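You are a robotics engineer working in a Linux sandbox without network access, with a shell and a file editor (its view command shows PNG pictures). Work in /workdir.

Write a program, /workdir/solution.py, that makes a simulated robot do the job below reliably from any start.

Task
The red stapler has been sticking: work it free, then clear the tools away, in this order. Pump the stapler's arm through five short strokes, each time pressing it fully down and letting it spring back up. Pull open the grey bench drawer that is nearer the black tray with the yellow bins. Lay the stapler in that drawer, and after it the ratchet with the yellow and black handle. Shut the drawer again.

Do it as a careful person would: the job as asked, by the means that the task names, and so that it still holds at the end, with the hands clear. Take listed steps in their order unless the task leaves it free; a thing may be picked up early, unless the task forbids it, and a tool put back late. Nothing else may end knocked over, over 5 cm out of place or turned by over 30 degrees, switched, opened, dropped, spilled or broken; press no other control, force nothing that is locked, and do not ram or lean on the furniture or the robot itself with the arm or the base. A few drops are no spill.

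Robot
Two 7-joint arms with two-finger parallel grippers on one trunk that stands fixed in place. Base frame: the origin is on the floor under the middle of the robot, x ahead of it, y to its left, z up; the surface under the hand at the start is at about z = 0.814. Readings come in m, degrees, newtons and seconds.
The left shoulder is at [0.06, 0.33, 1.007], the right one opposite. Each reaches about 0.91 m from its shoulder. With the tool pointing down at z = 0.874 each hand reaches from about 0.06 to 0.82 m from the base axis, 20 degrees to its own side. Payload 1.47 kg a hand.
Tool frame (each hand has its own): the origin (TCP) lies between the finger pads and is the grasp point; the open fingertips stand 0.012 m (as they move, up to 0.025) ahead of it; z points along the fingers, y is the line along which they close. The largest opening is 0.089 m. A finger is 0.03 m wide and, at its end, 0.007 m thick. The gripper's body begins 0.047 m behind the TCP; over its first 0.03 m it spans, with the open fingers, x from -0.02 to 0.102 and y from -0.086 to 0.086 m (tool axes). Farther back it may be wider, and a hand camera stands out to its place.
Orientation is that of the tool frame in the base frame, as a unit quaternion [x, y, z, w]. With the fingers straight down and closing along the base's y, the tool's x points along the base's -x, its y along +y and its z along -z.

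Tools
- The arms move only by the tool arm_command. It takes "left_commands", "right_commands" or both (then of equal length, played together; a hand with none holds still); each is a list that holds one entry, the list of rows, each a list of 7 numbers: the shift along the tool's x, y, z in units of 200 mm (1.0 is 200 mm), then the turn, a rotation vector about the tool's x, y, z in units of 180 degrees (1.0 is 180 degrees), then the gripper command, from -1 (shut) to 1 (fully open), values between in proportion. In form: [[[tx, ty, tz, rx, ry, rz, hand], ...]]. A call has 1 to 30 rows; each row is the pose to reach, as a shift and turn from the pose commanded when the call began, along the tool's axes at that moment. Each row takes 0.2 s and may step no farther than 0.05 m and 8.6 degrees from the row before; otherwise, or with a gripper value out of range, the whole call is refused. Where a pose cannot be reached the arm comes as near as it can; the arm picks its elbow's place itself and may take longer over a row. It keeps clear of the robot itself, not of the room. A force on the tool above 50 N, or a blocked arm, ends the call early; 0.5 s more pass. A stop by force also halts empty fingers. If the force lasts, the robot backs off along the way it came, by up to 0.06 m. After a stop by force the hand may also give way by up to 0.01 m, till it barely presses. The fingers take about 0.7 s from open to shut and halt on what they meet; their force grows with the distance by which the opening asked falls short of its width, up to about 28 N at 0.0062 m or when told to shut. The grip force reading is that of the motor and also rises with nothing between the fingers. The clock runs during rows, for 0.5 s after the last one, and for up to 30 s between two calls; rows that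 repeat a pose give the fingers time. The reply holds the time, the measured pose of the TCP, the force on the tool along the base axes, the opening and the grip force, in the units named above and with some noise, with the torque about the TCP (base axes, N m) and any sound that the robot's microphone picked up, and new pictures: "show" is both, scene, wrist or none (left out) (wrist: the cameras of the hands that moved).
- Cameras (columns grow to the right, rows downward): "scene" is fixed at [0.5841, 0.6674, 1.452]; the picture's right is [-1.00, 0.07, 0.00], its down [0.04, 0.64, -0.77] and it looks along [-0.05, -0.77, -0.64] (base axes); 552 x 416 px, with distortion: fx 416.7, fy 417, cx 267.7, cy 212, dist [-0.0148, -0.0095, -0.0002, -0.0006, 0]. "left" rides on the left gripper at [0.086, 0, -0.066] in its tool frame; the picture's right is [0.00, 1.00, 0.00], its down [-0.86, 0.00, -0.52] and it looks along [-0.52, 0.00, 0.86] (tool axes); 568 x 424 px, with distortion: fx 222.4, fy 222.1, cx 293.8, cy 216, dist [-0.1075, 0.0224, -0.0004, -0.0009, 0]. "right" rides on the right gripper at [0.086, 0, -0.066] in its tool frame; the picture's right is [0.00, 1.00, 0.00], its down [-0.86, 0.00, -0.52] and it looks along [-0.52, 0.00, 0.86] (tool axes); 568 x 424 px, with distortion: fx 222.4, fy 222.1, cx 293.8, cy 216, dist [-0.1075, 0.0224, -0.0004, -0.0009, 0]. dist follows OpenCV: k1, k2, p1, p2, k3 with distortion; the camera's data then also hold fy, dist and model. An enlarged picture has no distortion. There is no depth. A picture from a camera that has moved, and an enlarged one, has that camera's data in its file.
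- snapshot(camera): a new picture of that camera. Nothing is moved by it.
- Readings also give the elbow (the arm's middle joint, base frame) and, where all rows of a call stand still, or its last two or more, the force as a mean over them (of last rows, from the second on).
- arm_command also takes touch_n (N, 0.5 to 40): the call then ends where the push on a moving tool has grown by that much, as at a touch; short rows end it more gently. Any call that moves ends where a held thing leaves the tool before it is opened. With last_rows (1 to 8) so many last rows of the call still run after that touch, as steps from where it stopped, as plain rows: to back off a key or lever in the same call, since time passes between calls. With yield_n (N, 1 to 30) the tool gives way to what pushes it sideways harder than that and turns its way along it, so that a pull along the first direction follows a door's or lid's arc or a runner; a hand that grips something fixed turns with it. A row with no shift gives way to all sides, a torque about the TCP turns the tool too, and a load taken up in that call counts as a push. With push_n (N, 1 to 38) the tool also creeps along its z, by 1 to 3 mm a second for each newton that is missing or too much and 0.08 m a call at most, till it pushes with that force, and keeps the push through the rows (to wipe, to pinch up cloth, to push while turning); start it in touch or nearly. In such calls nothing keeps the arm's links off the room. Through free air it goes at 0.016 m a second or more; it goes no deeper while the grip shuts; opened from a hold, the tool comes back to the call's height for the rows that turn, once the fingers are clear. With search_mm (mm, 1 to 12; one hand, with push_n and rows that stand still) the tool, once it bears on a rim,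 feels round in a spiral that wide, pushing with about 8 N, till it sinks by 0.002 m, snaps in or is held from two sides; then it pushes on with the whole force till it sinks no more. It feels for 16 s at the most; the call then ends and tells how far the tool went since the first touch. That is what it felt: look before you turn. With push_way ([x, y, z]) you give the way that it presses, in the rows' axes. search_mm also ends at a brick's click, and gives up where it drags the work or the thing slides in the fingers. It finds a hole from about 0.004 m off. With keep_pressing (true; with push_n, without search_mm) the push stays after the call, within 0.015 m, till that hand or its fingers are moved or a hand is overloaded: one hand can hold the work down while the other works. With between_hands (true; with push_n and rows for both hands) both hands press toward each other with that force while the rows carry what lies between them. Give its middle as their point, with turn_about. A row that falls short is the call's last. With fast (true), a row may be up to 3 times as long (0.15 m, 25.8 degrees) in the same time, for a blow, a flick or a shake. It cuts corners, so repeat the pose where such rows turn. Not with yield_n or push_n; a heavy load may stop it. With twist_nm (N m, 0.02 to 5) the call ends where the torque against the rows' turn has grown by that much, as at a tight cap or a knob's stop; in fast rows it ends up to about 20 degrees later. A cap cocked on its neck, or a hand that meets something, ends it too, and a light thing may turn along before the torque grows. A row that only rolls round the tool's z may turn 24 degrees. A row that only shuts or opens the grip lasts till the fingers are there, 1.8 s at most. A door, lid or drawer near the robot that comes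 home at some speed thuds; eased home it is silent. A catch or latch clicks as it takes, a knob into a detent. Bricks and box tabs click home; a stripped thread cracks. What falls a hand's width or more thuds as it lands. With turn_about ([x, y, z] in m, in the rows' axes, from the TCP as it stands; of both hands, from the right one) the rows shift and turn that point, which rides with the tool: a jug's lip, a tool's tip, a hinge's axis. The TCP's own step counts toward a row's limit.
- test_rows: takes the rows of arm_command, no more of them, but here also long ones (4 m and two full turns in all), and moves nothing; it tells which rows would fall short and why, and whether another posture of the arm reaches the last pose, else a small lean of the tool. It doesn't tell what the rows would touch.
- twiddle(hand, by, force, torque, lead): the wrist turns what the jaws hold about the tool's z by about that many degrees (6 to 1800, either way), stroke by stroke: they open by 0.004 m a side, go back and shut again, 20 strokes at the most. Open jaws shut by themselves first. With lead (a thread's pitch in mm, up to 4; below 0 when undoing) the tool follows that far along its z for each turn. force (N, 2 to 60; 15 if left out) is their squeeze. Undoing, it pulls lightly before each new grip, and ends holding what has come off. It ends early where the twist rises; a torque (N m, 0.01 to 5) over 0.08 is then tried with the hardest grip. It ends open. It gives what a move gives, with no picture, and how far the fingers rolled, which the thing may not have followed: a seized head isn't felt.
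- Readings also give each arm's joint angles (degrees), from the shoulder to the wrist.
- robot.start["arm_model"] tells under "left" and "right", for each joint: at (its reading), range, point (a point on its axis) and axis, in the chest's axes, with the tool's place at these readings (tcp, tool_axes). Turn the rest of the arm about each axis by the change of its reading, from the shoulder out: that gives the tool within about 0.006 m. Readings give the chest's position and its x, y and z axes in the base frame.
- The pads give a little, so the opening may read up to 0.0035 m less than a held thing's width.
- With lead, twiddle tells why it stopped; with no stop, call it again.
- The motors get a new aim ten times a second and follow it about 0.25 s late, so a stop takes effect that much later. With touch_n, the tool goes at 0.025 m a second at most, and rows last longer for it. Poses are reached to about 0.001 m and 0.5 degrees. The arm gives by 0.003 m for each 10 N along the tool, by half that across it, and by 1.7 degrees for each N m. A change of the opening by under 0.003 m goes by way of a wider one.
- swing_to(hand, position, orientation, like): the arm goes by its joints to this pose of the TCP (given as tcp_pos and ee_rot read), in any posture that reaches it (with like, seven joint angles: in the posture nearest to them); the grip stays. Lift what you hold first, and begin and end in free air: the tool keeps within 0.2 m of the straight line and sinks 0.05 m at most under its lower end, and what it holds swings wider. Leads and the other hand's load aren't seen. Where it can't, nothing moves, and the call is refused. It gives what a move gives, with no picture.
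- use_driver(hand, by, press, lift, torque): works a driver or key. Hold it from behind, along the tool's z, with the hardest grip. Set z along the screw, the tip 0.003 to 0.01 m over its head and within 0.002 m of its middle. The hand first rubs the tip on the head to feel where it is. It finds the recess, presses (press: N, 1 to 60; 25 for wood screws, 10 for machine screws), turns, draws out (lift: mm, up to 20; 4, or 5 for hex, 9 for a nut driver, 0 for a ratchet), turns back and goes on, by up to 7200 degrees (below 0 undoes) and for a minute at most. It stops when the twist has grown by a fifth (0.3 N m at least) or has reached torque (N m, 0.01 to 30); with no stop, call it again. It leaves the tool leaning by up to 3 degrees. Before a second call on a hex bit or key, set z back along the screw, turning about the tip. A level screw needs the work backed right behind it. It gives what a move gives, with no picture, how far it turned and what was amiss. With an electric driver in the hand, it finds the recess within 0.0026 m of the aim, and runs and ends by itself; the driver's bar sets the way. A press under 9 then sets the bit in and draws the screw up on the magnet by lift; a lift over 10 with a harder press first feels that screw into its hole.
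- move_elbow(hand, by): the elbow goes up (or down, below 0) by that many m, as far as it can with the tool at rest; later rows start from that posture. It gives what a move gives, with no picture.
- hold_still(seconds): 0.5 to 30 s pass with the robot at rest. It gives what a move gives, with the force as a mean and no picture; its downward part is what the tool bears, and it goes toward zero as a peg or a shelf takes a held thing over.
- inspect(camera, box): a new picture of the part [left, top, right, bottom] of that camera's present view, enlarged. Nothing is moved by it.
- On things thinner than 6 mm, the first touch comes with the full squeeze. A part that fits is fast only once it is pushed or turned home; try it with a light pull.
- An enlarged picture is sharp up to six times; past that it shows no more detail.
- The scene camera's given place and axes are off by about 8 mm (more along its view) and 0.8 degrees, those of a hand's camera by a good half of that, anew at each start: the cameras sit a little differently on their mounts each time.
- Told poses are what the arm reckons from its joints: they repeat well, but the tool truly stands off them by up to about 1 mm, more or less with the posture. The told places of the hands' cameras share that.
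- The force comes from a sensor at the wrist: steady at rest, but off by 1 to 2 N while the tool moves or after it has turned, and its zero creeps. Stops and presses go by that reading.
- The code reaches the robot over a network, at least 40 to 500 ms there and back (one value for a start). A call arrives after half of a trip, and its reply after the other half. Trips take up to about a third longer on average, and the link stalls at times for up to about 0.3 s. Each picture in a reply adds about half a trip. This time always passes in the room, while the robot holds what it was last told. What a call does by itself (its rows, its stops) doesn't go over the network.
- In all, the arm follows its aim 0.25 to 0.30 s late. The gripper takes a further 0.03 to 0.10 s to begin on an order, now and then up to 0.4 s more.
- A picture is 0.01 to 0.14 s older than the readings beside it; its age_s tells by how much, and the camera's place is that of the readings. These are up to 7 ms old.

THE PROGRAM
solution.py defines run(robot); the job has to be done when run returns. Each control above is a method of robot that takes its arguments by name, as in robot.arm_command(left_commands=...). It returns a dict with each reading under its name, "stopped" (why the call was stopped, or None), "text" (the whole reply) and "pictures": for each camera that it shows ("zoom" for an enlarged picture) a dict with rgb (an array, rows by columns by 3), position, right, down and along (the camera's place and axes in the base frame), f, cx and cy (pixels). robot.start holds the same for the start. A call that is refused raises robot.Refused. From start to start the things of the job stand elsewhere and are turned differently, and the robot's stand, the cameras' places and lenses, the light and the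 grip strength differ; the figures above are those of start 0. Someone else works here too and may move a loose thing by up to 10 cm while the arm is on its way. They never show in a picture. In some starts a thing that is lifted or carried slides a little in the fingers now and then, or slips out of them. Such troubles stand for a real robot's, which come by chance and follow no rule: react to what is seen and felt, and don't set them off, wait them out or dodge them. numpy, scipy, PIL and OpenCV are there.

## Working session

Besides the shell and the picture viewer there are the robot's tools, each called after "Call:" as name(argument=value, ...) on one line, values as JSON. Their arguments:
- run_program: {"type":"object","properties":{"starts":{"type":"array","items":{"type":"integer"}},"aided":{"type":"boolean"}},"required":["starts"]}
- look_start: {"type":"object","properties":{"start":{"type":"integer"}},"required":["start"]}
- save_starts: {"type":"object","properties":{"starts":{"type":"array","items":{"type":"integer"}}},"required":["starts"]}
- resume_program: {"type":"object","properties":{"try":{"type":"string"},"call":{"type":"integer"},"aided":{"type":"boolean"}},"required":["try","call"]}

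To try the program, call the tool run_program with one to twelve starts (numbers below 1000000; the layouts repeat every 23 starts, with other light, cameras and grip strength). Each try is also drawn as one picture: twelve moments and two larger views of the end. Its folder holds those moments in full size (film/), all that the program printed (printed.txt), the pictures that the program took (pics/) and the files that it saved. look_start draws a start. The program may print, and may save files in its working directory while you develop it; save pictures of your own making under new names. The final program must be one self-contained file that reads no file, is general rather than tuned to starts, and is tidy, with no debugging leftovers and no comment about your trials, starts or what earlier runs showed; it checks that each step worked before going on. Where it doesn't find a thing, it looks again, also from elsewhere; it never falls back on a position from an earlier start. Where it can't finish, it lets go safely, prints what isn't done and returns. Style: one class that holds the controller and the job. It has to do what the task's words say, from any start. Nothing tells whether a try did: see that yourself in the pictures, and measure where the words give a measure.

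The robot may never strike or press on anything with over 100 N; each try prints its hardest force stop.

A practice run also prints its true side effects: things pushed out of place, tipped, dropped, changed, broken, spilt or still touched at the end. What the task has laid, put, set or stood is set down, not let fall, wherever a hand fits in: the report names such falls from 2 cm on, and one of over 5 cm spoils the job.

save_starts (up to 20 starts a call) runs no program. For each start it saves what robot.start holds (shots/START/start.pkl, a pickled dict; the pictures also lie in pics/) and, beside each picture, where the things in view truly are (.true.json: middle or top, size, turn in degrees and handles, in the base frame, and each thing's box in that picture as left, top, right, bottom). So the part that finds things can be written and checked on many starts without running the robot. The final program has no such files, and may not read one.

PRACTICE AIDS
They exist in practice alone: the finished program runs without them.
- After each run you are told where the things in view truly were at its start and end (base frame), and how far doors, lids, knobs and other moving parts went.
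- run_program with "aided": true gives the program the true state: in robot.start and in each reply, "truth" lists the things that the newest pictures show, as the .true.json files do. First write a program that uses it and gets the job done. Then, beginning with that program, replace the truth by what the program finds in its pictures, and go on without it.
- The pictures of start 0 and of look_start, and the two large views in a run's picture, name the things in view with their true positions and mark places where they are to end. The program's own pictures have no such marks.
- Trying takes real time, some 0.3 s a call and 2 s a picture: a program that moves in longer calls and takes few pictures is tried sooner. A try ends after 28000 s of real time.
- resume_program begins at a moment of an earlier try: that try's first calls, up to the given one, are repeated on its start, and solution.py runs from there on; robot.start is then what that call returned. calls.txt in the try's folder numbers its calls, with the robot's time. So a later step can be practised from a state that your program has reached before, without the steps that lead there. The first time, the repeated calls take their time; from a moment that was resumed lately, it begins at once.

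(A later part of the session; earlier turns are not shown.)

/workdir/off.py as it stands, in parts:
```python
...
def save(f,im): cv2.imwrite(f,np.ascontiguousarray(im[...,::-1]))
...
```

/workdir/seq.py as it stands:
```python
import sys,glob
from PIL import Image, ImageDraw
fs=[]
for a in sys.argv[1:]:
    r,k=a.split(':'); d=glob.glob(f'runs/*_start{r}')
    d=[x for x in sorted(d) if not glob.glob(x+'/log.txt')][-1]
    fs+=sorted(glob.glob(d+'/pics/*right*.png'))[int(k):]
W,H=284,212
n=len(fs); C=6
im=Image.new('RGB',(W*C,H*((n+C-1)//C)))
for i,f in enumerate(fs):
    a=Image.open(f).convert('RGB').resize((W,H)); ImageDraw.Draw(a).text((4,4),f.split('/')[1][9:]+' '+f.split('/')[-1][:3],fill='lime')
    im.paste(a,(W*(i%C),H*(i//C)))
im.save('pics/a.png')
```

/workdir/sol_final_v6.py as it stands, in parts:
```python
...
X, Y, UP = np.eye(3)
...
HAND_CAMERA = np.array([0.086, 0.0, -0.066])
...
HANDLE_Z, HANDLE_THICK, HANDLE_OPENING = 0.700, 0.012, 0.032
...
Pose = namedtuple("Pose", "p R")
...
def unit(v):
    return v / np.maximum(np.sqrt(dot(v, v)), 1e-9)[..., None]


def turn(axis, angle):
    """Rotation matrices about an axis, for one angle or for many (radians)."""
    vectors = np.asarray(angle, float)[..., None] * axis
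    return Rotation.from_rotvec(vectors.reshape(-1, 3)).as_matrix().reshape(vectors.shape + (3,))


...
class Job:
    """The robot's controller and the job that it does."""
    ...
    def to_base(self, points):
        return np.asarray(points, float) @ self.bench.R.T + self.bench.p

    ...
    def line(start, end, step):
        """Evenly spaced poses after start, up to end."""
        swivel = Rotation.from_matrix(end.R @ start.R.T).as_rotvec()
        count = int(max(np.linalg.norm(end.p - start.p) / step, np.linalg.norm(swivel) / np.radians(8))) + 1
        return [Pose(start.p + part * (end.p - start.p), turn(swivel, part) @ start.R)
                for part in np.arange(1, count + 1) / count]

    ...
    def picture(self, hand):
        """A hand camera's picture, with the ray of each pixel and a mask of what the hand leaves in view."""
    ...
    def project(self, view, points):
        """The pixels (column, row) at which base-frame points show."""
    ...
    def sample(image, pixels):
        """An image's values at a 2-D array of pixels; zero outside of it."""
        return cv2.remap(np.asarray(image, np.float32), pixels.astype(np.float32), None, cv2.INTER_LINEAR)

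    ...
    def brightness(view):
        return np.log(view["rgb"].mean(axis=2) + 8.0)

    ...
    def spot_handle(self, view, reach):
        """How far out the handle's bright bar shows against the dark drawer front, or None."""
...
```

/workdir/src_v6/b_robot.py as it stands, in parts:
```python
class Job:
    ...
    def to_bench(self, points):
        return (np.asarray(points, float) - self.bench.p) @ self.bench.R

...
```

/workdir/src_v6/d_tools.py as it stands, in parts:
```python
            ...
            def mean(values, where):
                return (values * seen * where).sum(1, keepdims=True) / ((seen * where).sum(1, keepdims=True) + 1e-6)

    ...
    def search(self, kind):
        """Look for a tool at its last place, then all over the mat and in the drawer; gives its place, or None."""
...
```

View /workdir/pics/b.png

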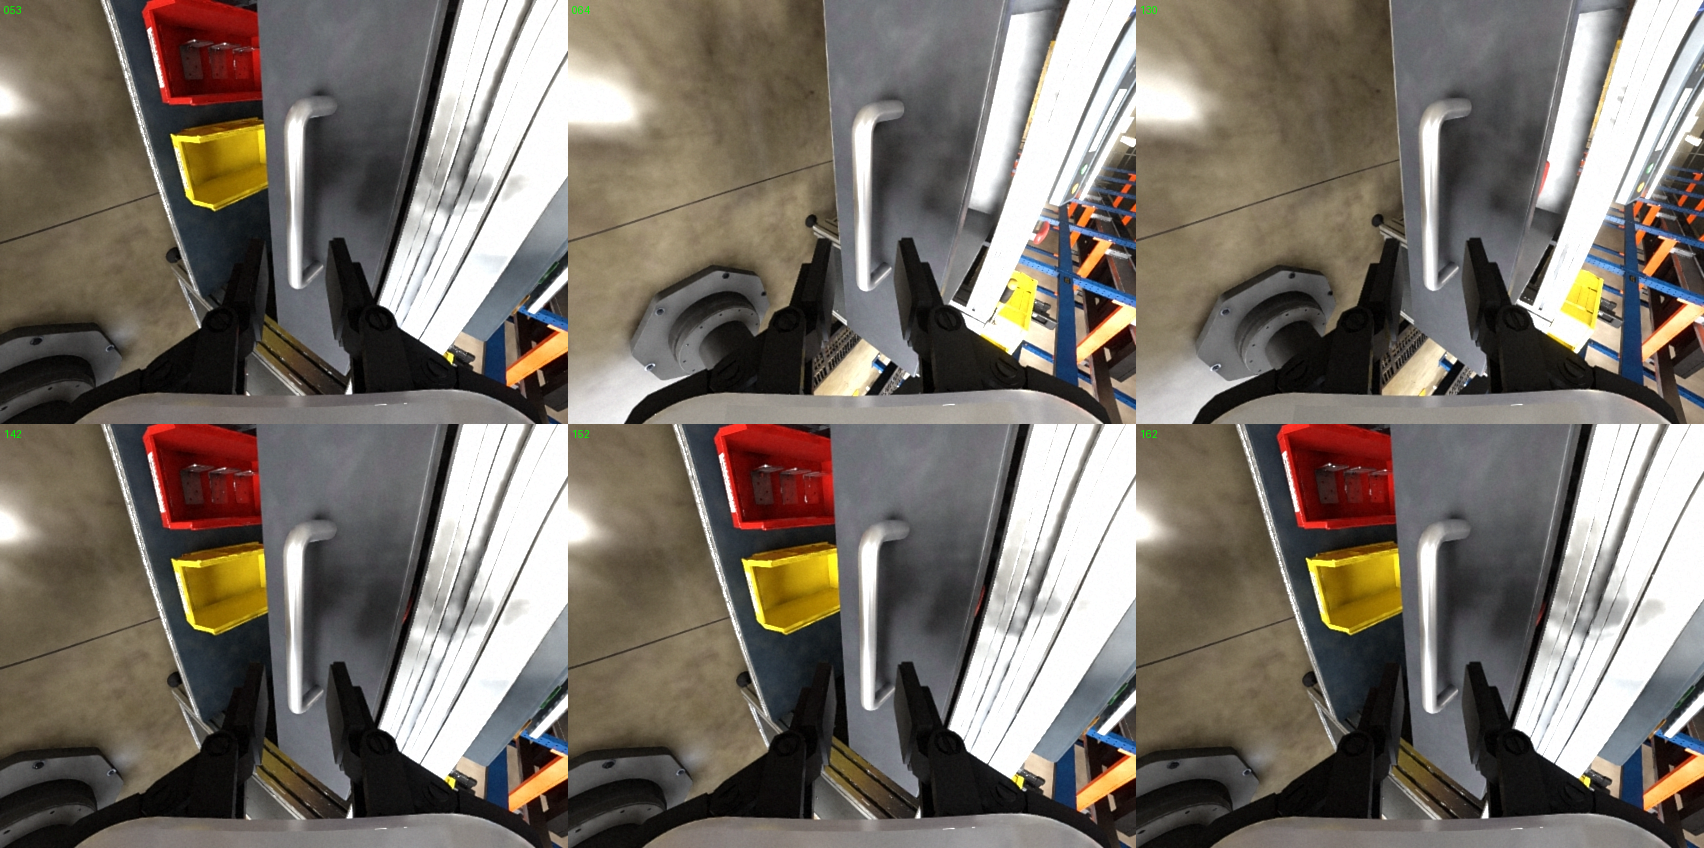

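View /workdir/pics/sheet047.png

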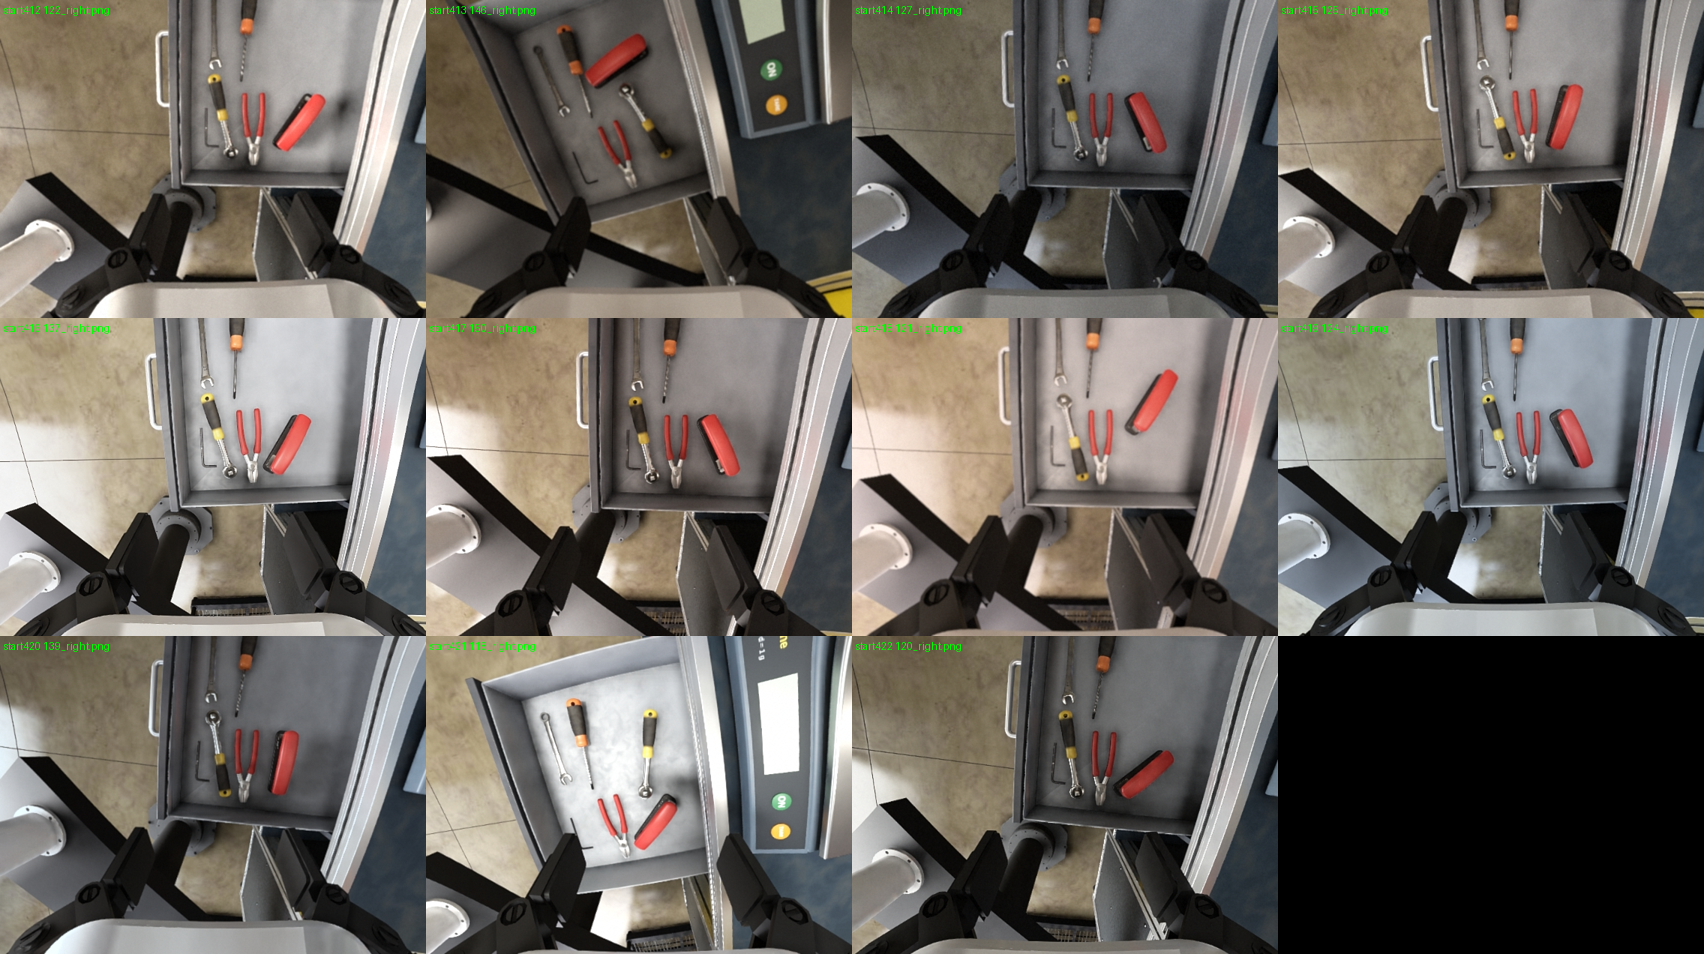

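```bash
cd /workdir && grep -n "bench" devlog.py | head -20; cat runs/047_start412/pics/053_left.json; cat src/g_drawer.py | sed -n 28,100p
```

```text
10:        if name not in T or self.bench is None: return None
11:        t=T[name]; c=self.to_bench(np.r_[t['centre'][:2],t['foot_top_z'][0]])
12:        a=turn(UP,np.radians(t['yaw']+180*(name=='stapler')))[:,0]@self.bench.R
22:            p=self.pose(h).p; p=self.to_bench(p) if self.bench is not None else p
34:        pickle.dump({'pic':{k:x for k,x in v.items() if k not in('rays','free')},'truth':dict(self.truth),'pose':tuple(self.pose(hand)),'width':self.width(hand),'tag':self.tag,'bench':self.bench and tuple(self.bench),'mount':dict(self.mount),'drawer':self.drawer,'call':self.k},open(f'v_{self.n:02d}.pkl','wb')); v['no']=self.n; self.n+=1
40:    def spot_bench(self,v):
41:        r=super().spot_bench(v); print('   spot_bench %.2f'%r[0]); return r
42:    def fit_bench(self,v):
43:        r=super().fit_bench(v); print('   fit_bench',r,self.bench.p,np.degrees(np.arctan2(self.bench.R[1,1],self.bench.R[0,1])).round(2),self.mount['right']); return r
45:        r=super().spot_handle(v,reach); print('   handle',v['no'],r,self.handle_bias,'was',self.drawer,'true',self.truth.get('right bench drawer',{}).get('now')); return r
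55:        if r: print('!! ONBACK err',(1000*(r.p+0.019*UP-self.to_bench(t['centre']))).round(),np.degrees(wrap(r.yaw-self.tp('stapler')[1])).round())
59:        if r: print('!! ASLANT',np.degrees(r.pitch).round(),'err',(1000*(r.p+0.016*UP-self.to_bench(t['centre']))).round(),np.degrees(wrap(r.yaw-self.tp('ratchet')[1])).round())
{"position": [0.7946, 0.2921, 0.7845], "right": [0.4533, -0.4557, 0.7661], "down": [-0.8864, -0.3208, 0.3337], "along": [0.0937, -0.8303, -0.5493], "f": 222.4, "cx": 293.8, "cy": 216.0, "fy": 222.1, "dist": [-0.1075, 0.0224, -0.0004, -0.0009, 0], "model": "radial", "age_s": 0.032}    def spot_handle(self, view, reach):
        """How far out the handle's bright bar shows against the dark drawer front, or None."""
        step, half = 0.0005, 32
        outs = self.drawer + np.arange(-reach, reach, step)
        points = outs[:, None, None] * Y + np.linspace(-0.05, 0.05, 21)[:, None] * X + HANDLE_Z * UP
        layers = np.dstack([self.brightness(view), view["free"]])
        light, seen = np.moveaxis(self.sample(layers, self.project(view, self.to_base(points))), -1, 0)
        profile = (light * seen).sum(axis=1) / (seen.sum(axis=1) + 1e-6)
        middle, beside = [ndimage.uniform_filter1d(profile, size) for size in (half, half // 3)]
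        ridge = middle[half:-half] - np.maximum(beside[:-2 * half], beside[2 * half:])
        ridge *= ndimage.minimum_filter1d(seen.mean(axis=1), 2 * half)[half:-half] > 0.3
        return outs[half + ridge.argmax()] if ridge.max() > 0.25 else None

    def face_handle(self, hand, grip):
        """Stand before the handle, and see whether the drawer is still as far out as the hand left it."""
        for back in (0.06, 0.10, 0.15):
            self.travel(hand, self.on_handle(grip, self.drawer, back))
            out = self.spot_handle(self.picture(hand), back)
            if out is not None:
                out -= self.handle_bias.setdefault(hand, out - self.drawer)
                if abs(out - self.drawer) > 0.005 + 0.01 * self.drawer:
                    self.drawer = max(out, 0.0)
                return

    def push_home(self, hand, grip):
        """Ease the drawer on by its handle till a further push gains nothing; tells whether it came to that."""
        for force in (10, 13, 13):
            before = self.pose(hand)
            stopped = self.move(hand, self.on_handle(grip, -0.016), 0.0008, touch_n=force)["stopped"]
            if stopped and self.is_at(hand, before, 0.001):
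                return True
        return False

    def slide_drawer(self, goal):
        """Take the handle, bring the drawer to that opening, let go, and look where it has stayed."""
        hand, grip = self.pull
        self.park(OTHER_HAND if hand == TOOL_HAND else TOOL_HAND)
        self.set_fingers(hand, grip.opening)
        self.swing_over(hand, self.on_handle(grip, self.drawer, 0.06))
        self.face_handle(hand, grip)
        self.move(hand, self.on_handle(grip, self.drawer, 0.04))
        if not self.move(hand, self.on_handle(grip, self.drawer), 0.005, touch_n=6)["stopped"]:
            self.set_fingers(hand, 0.0)
            if abs(self.width(hand) - HANDLE_THICK) < 0.005:
                ease = (1 - np.cos(np.linspace(0, np.pi, 28)[1:])) / 2
                outs = self.drawer + ease * (max(goal, min(self.drawer, NEARLY_SHUT)) - self.drawer)
                stopped = self.follow(hand, [self.on_handle(grip, out) for out in outs])["stopped"]
                on_stop = goal == 0 and not stopped and self.push_home(hand, grip)
                out = (self.to_bench(self.pose(hand).p) - grip.p)[1]
                self.drawer = 0.0 if on_stop and out < NEARLY_SHUT else max(out, 0.001)
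            self.set_fingers(hand, grip.opening)
        self.shift(hand, -0.06 * self.pose(hand).R[:, 2], 0.015)
        self.face_handle(hand, grip)

    def open_drawer(self):
        _, hand, grip, widest = min((self.plan_pull(hand) for hand in self.arms), key=lambda plan: plan[0])
        if widest < 0.18:
            raise self.Trouble("the drawer can't be pulled far enough from here")
        self.pull = hand, grip
        self.slide_drawer(widest)
        if self.drawer < widest - 0.025:
            raise self.Trouble("the drawer did not come far enough out")
        self.park(hand)

    def shut_drawer(self):
        self.slide_drawer(0.0)
        if self.drawer > 0:
            raise self.Trouble("the drawer did not go home")
```

```bash
cd /workdir && cat > hprof.py <<'E'
import sys, json, glob, pickle, numpy as np, cv2
from PIL import Image
from scipy import ndimage
import sol_final_v6 as S
from sol_final_v6 import *
start=pickle.load(open('shots/0/start.pkl','rb'))
def load(png,hand):
    v=json.load(open(png[:-4]+'.json')); v={k:(np.array(x) if isinstance(x,list) else x) for k,x in v.items()}
    v['rgb']=np.array(Image.open(png).convert('RGB'))
    A=np.column_stack([v['right'],v['down'],v['along']])
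    C=np.column_stack([[0,1,0],unit(np.array([-0.857,0,-0.515])),unit(np.array([-0.515,0,0.857]))])
    R=A@C.T; p=v['position']-R@HAND_CAMERA
    class Rb:
        def snapshot(self,camera): return {'pictures':{hand:v},hand+'_tcp_pos':p,hand+'_ee_rot':Rotation.from_matrix(R).as_quat(),hand+'_grip_width':0.032}
    Rb.start=start
    return Rb()
def job_view(png,hand,middle,mod=S):
    j=mod.Job(load(png,hand)); R=turn(UP,np.radians(45))
    j.bench=Pose(np.r_[middle,0]+R@np.array([0,OFF,0]),R)
    return j,j.picture(hand)
OFF=None
for f in sorted(glob.glob('runs/*/v_1[0-9].pkl'))[-400:]:
    d=pickle.load(open(f,'rb'))
    t=d['truth'].get('right bench drawer')
    if t and d['bench'] is not None and abs(t['now'])<1e-4:
        b=Pose(*d['bench']); c=(np.array(t['centre'])-b.p)@b.R; OFF=-c[1]; print(f,c,np.degrees(np.arctan2(b.R[1,0],b.R[0,0]))); break
if __name__=='__main__':
    import matplotlib; matplotlib.use('Agg')
E
python3 - <<'E'
import sys; sys.path.insert(0,'/workdir')
import os; os.chdir('/workdir')
from hprof import *
im=np.full((500,1000,3),255,np.uint8)
cols=[(255,0,0),(0,150,0),(0,0,255),(200,0,200),(0,160,160),(0,0,0),(150,150,0),(255,128,0)]
for f,c,dr in zip(['053','142','152','162','172','182','064','130'],cols,[0]*6+[0.344]*2):
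    j,view=job_view(f'runs/047_start412/pics/{f}_left.png','left',[0.945,0.018])
    j.drawer=dr
    print(f,j.spot_handle(view,0.06))
    step, half = 0.0005, 32
    outs = j.drawer + np.arange(-0.06, 0.06, step)
    points = outs[:, None, None] * Y + np.linspace(-0.05, 0.05, 21)[:, None] * X + HANDLE_Z * UP
    layers = np.dstack([j.brightness(view), view["free"]])
    light, seen = np.moveaxis(j.sample(layers, j.project(view, j.to_base(points))), -1, 0)
    profile = (light * seen).sum(axis=1) / (seen.sum(axis=1) + 1e-6)
    middle, beside = [ndimage.uniform_filter1d(profile, size) for size in (half, half // 3)]
    ridge = middle[half:-half] - np.maximum(beside[:-2 * half], beside[2 * half:])
    cv2.polylines(im,[np.c_[500+(outs-dr)*8000,300-(profile-3)*100].astype(np.int32)],False,c,1)
    cv2.polylines(im,[np.c_[500+(outs[half:-half]-dr)*8000,450-ridge*150].astype(np.int32)],False,c,1)
for k in range(-6,7): cv2.line(im,(500+80*k,0),(500+80*k,500),(220,220,220),1)
Image.fromarray(im).save('pics/b.png')
E
```

```text
runs/031_start308/v_10.pkl [-0.00087083 -0.20133769  0.679     ] 45.013032453026845
053 -0.0019999999999999463
142 0.0035000000000000586
152 -0.0024999999999999467
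162 0.003000000000000058
172 -0.0024999999999999467
182 0.003000000000000058
064 0.3415
130 0.342
```

View /workdir/pics/b.png

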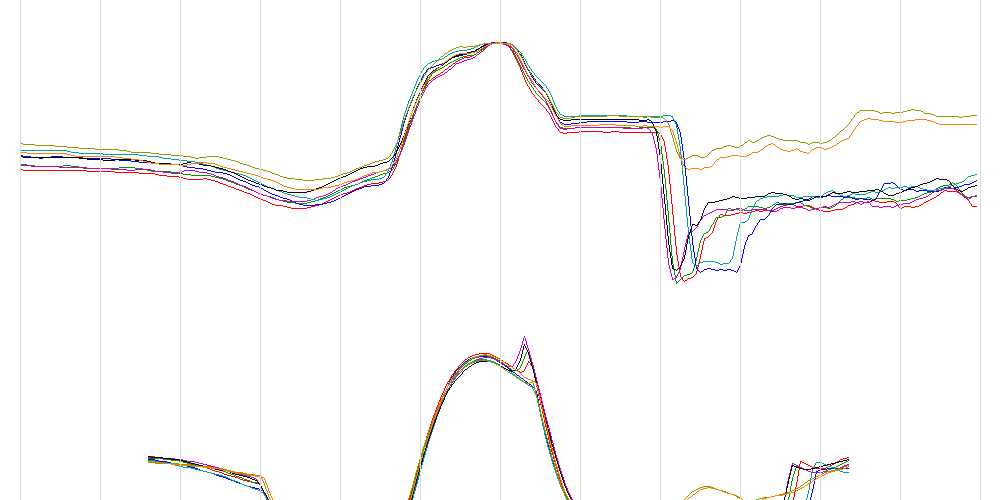

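```bash
cd /workdir && cat > hset.py <<'E'
from hprof import *
import re,os
mid={}
for f in glob.glob('shots/*/pics/*.true.json')+glob.glob('shots/*/*.true.json'):
    s=int(f.split('/')[1]); T=json.load(open(f)); T=T if isinstance(T,list) else T.get('things',T)
    for t in T:
        if isinstance(t,dict) and t.get('name')=='right bench drawer': mid[s%23]=t.get('centre',t.get('middle'))[:2]
for f in sorted(glob.glob('runs/*/v_0[0-9].pkl')):
    m=re.search(r'start(\d+)',f)
    if not m or int(m.group(1))%23 in mid: continue
    t=pickle.load(open(f,'rb'))['truth'].get('right bench drawer')
    if t and abs(t['now'])<1e-4: mid[int(m.group(1))%23]=t['centre'][:2]
print(len(mid))
data=[]
for d in sorted(glob.glob('runs/*_start*')):
    m=re.search(r'(\d+)_start(\d+)$',d)
    if not m or int(m.group(1))<12: continue
    L=int(m.group(2))%23
    if L not in mid: continue
    for js in sorted(glob.glob(d+'/pics/*_left.json')+glob.glob(d+'/pics/*_right.json')):
        if 'true' in js: continue
        v=json.load(open(js))
        if v['position'][2]>0.89: continue
        hand='left' if 'left' in js else 'right'
        A=np.column_stack([v['right'],v['down'],v['along']]); C=np.column_stack([[0,1,0],[-0.857,0,-0.515],[-0.515,0,0.857]])
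        R=A@C.T; p=np.array(v['position'])-R@HAND_CAMERA+0.066*R[:,2]
        if abs(p[2]-0.7)>0.006: continue
        j,view=job_view(js[:-5]+'.png',hand,mid[L]); b=j.to_bench(p)
        if abs(b[0])>0.035: continue
        outs = b[1] + np.arange(-0.06, 0.06, 0.0005)[:240]
        points = outs[:, None, None] * Y + np.linspace(-0.05, 0.05, 21)[:, None] * X + HANDLE_Z * UP
        layers = np.dstack([j.brightness(view), view["free"]])
        light, seen = np.moveaxis(j.sample(layers, j.project(view, j.to_base(points))), -1, 0)
        data.append((d,js,hand,b[1],outs,(light * seen).sum(axis=1) / (seen.sum(axis=1) + 1e-6),seen.mean(axis=1)))
pickle.dump(data,open('hset.pkl','wb')); print(len(data),len({x[0] for x in data}))
E
python3 hset.py
```

```text
runs/031_start308/v_10.pkl [-0.00087083 -0.20133769  0.679     ] 45.013032453026845
23
523 154
```

```bash
cd /workdir && cat > hev.py <<'E'
import pickle, numpy as np
from scipy import ndimage
from collections import defaultdict
D=pickle.load(open('hset.pkl','rb')); half=32
def ridge_of(profile,seen,mode):
    middle, beside = [ndimage.uniform_filter1d(profile, size) for size in (half, half // 3)]
    r = middle[half:-half] - np.maximum(beside[:-2 * half], beside[2 * half:])
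    return r*(ndimage.minimum_filter1d(seen, 2 * half)[half:-half] > 0.3), middle[half:-half]
def est(outs,profile,seen,mode):
    r,m=ridge_of(profile,seen,mode)
    if r.max()<=0.25: return np.nan
    if mode=='old': return outs[half+r.argmax()]
    if mode=='bright': return outs[half+np.argmax(m*(r>0.5*r.max()))]
    if mode=='bright7': return outs[half+np.argmax(m*(r>0.7*r.max()))]
    if mode=='smooth': return outs[half+ndimage.gaussian_filter1d(np.maximum(r,0),8).argmax()]
    if mode=='smooth12': return outs[half+ndimage.gaussian_filter1d(np.maximum(r,0),12).argmax()]
for mode in ('old','bright','bright7','smooth','smooth12'):
    runs=defaultdict(list)
    for d,js,hand,n,outs,p,s in D: runs[d].append((js,n,est(outs,p,s,mode)))
    shut=[];opn=[]
    for d,L in runs.items():
        if L[0][1]>0.01 or len(L)<4: continue
        b=L[0][2]
        for js,n,e in L[1:]:
            (shut if n<0.02 else opn).append((e-b-(0 if n<0.02 else n),js))
    for name,a in (('shut',shut),('open',opn)):
        v=np.array([x[0] for x in a])*1000
        print(mode,name,len(v),'nan',np.isnan(v).sum(),'mean %.2f sd %.2f'%(np.nanmean(v),np.nanstd(v)),[(round(x[0]*1000,1),x[1][5:17]) for x in sorted(a,key=lambda x:-abs(np.nan_to_num(x[0])))[:7]])
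E
python3 hev.py | sed 's/np.float64//g'
```

```text
old shut 113 nan 0 mean 0.27 sd 1.52 [((5.4), '047_start412'), ((5.3), '021_start200'), ((5.2), '047_start412'), ((5.0), '047_start412'), ((4.8), '047_start421'), ((4.4), '029_start308'), ((4.4), '016_start5/p')]
old open 206 nan 0 mean 1.46 sd 2.51 [((8.9), '013_start45/'), ((8.9), '013_start45/'), ((8.8), '024_start220'), ((7.3), '021_start206'), ((6.8), '021_start206'), ((5.8), '029_start308'), ((5.5), '046_start404')]
bright shut 113 nan 0 mean 0.04 sd 0.73 [((4.2), '029_start308'), ((3.4), '029_start308'), ((3.3), '029_start308'), ((-2.6), '012_start38/'), ((-1.0), '021_start201'), ((-1.0), '046_start408'), ((0.9), '016_start5/p')]
bright open 206 nan 0 mean 1.82 sd 1.43 [((6.4), '013_start45/'), ((5.9), '013_start45/'), ((5.8), '024_start220'), ((5.0), '046_start404'), ((4.9), '017_start36/'), ((4.6), '033_start321'), ((4.5), '046_start404')]
bright7 shut 113 nan 0 mean 0.02 sd 0.74 [((4.2), '029_start308'), ((3.4), '029_start308'), ((3.3), '029_start308'), ((-2.6), '012_start38/'), ((-1.1), '012_start37/'), ((-1.0), '021_start201'), ((-1.0), '046_start408')]
bright7 open 206 nan 0 mean 1.76 sd 1.54 [((6.4), '013_start45/'), ((5.9), '013_start45/'), ((5.8), '024_start220'), ((5.0), '046_start404'), ((4.9), '017_start36/'), ((4.6), '033_start321'), ((4.5), '046_start404')]
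smooth shut 113 nan 0 mean 0.12 sd 0.75 [((4.2), '029_start308'), ((3.4), '029_start308'), ((3.3), '029_start308'), ((-3.1), '012_start38/'), ((-1.0), '046_start408'), ((0.9), '029_start308'), ((0.9), '016_start5/p')]
smooth open 206 nan 0 mean 1.85 sd 1.64 [((8.8), '024_start220'), ((7.9), '013_start45/'), ((7.4), '013_start45/'), ((6.0), '046_start404'), ((5.4), '017_start36/'), ((5.3), '021_start206'), ((5.3), '017_start68/')]
smooth12 shut 113 nan 0 mean 0.06 sd 0.75 [((4.2), '029_start308'), ((3.4), '029_start308'), ((3.3), '029_start308'), ((-3.1), '012_start38/'), ((-1.1), '012_start37/'), ((0.9), '029_start308'), ((0.9), '016_start5/p')]
smooth12 open 206 nan 0 mean 1.80 sd 1.58 [((7.8), '024_start220'), ((7.4), '013_start45/'), ((6.9), '013_start45/'), ((5.5), '046_start404'), ((5.4), '017_start36/'), ((5.3), '017_start68/'), ((5.2), '047_start413')]
```

```bash
cd /workdir && grep -h "handle" runs/029_start308/log.txt | cut -c1-150; python3 - <<'E'
p='src/g_drawer.py'; s=open(p).read()
a="""        return outs[half + ridge.argmax()] if ridge.max() > 0.25 else None
"""
b="""        brightest = np.argmax(middle[half:-half] * (ridge > ridge.max() / 2))
        return outs[half + brightest] if ridge.max() > 0.25 else None
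"""
assert a in s; s=s.replace(a,b)
a="> 0.005 + 0.01 * self.drawer:"; assert a in s; s=s.replace(a,"> 0.003 + 0.017 * self.drawer:")
open(p,'w').write(s)
E
./mk.sh && diff solution.py sol_final_v6.py; cp solution.py sol_final_v7.py; rm -rf src_v7; cp -r src src_v7; python3 seq.py 414:14 416:14 417:14 420:14
```

```text
1347 solution.py
989,990c989
<         brightest = np.argmax(middle[half:-half] * (ridge > ridge.max() / 2))
<         return outs[half + brightest] if ridge.max() > 0.25 else None
---
>         return outs[half + ridge.argmax()] if ridge.max() > 0.25 else None
999c998
<                 if abs(out - self.drawer) > 0.003 + 0.017 * self.drawer:
---
>                 if abs(out - self.drawer) > 0.005 + 0.01 * self.drawer:grep: runs/029_start308/log.txt: No such file or directory
```

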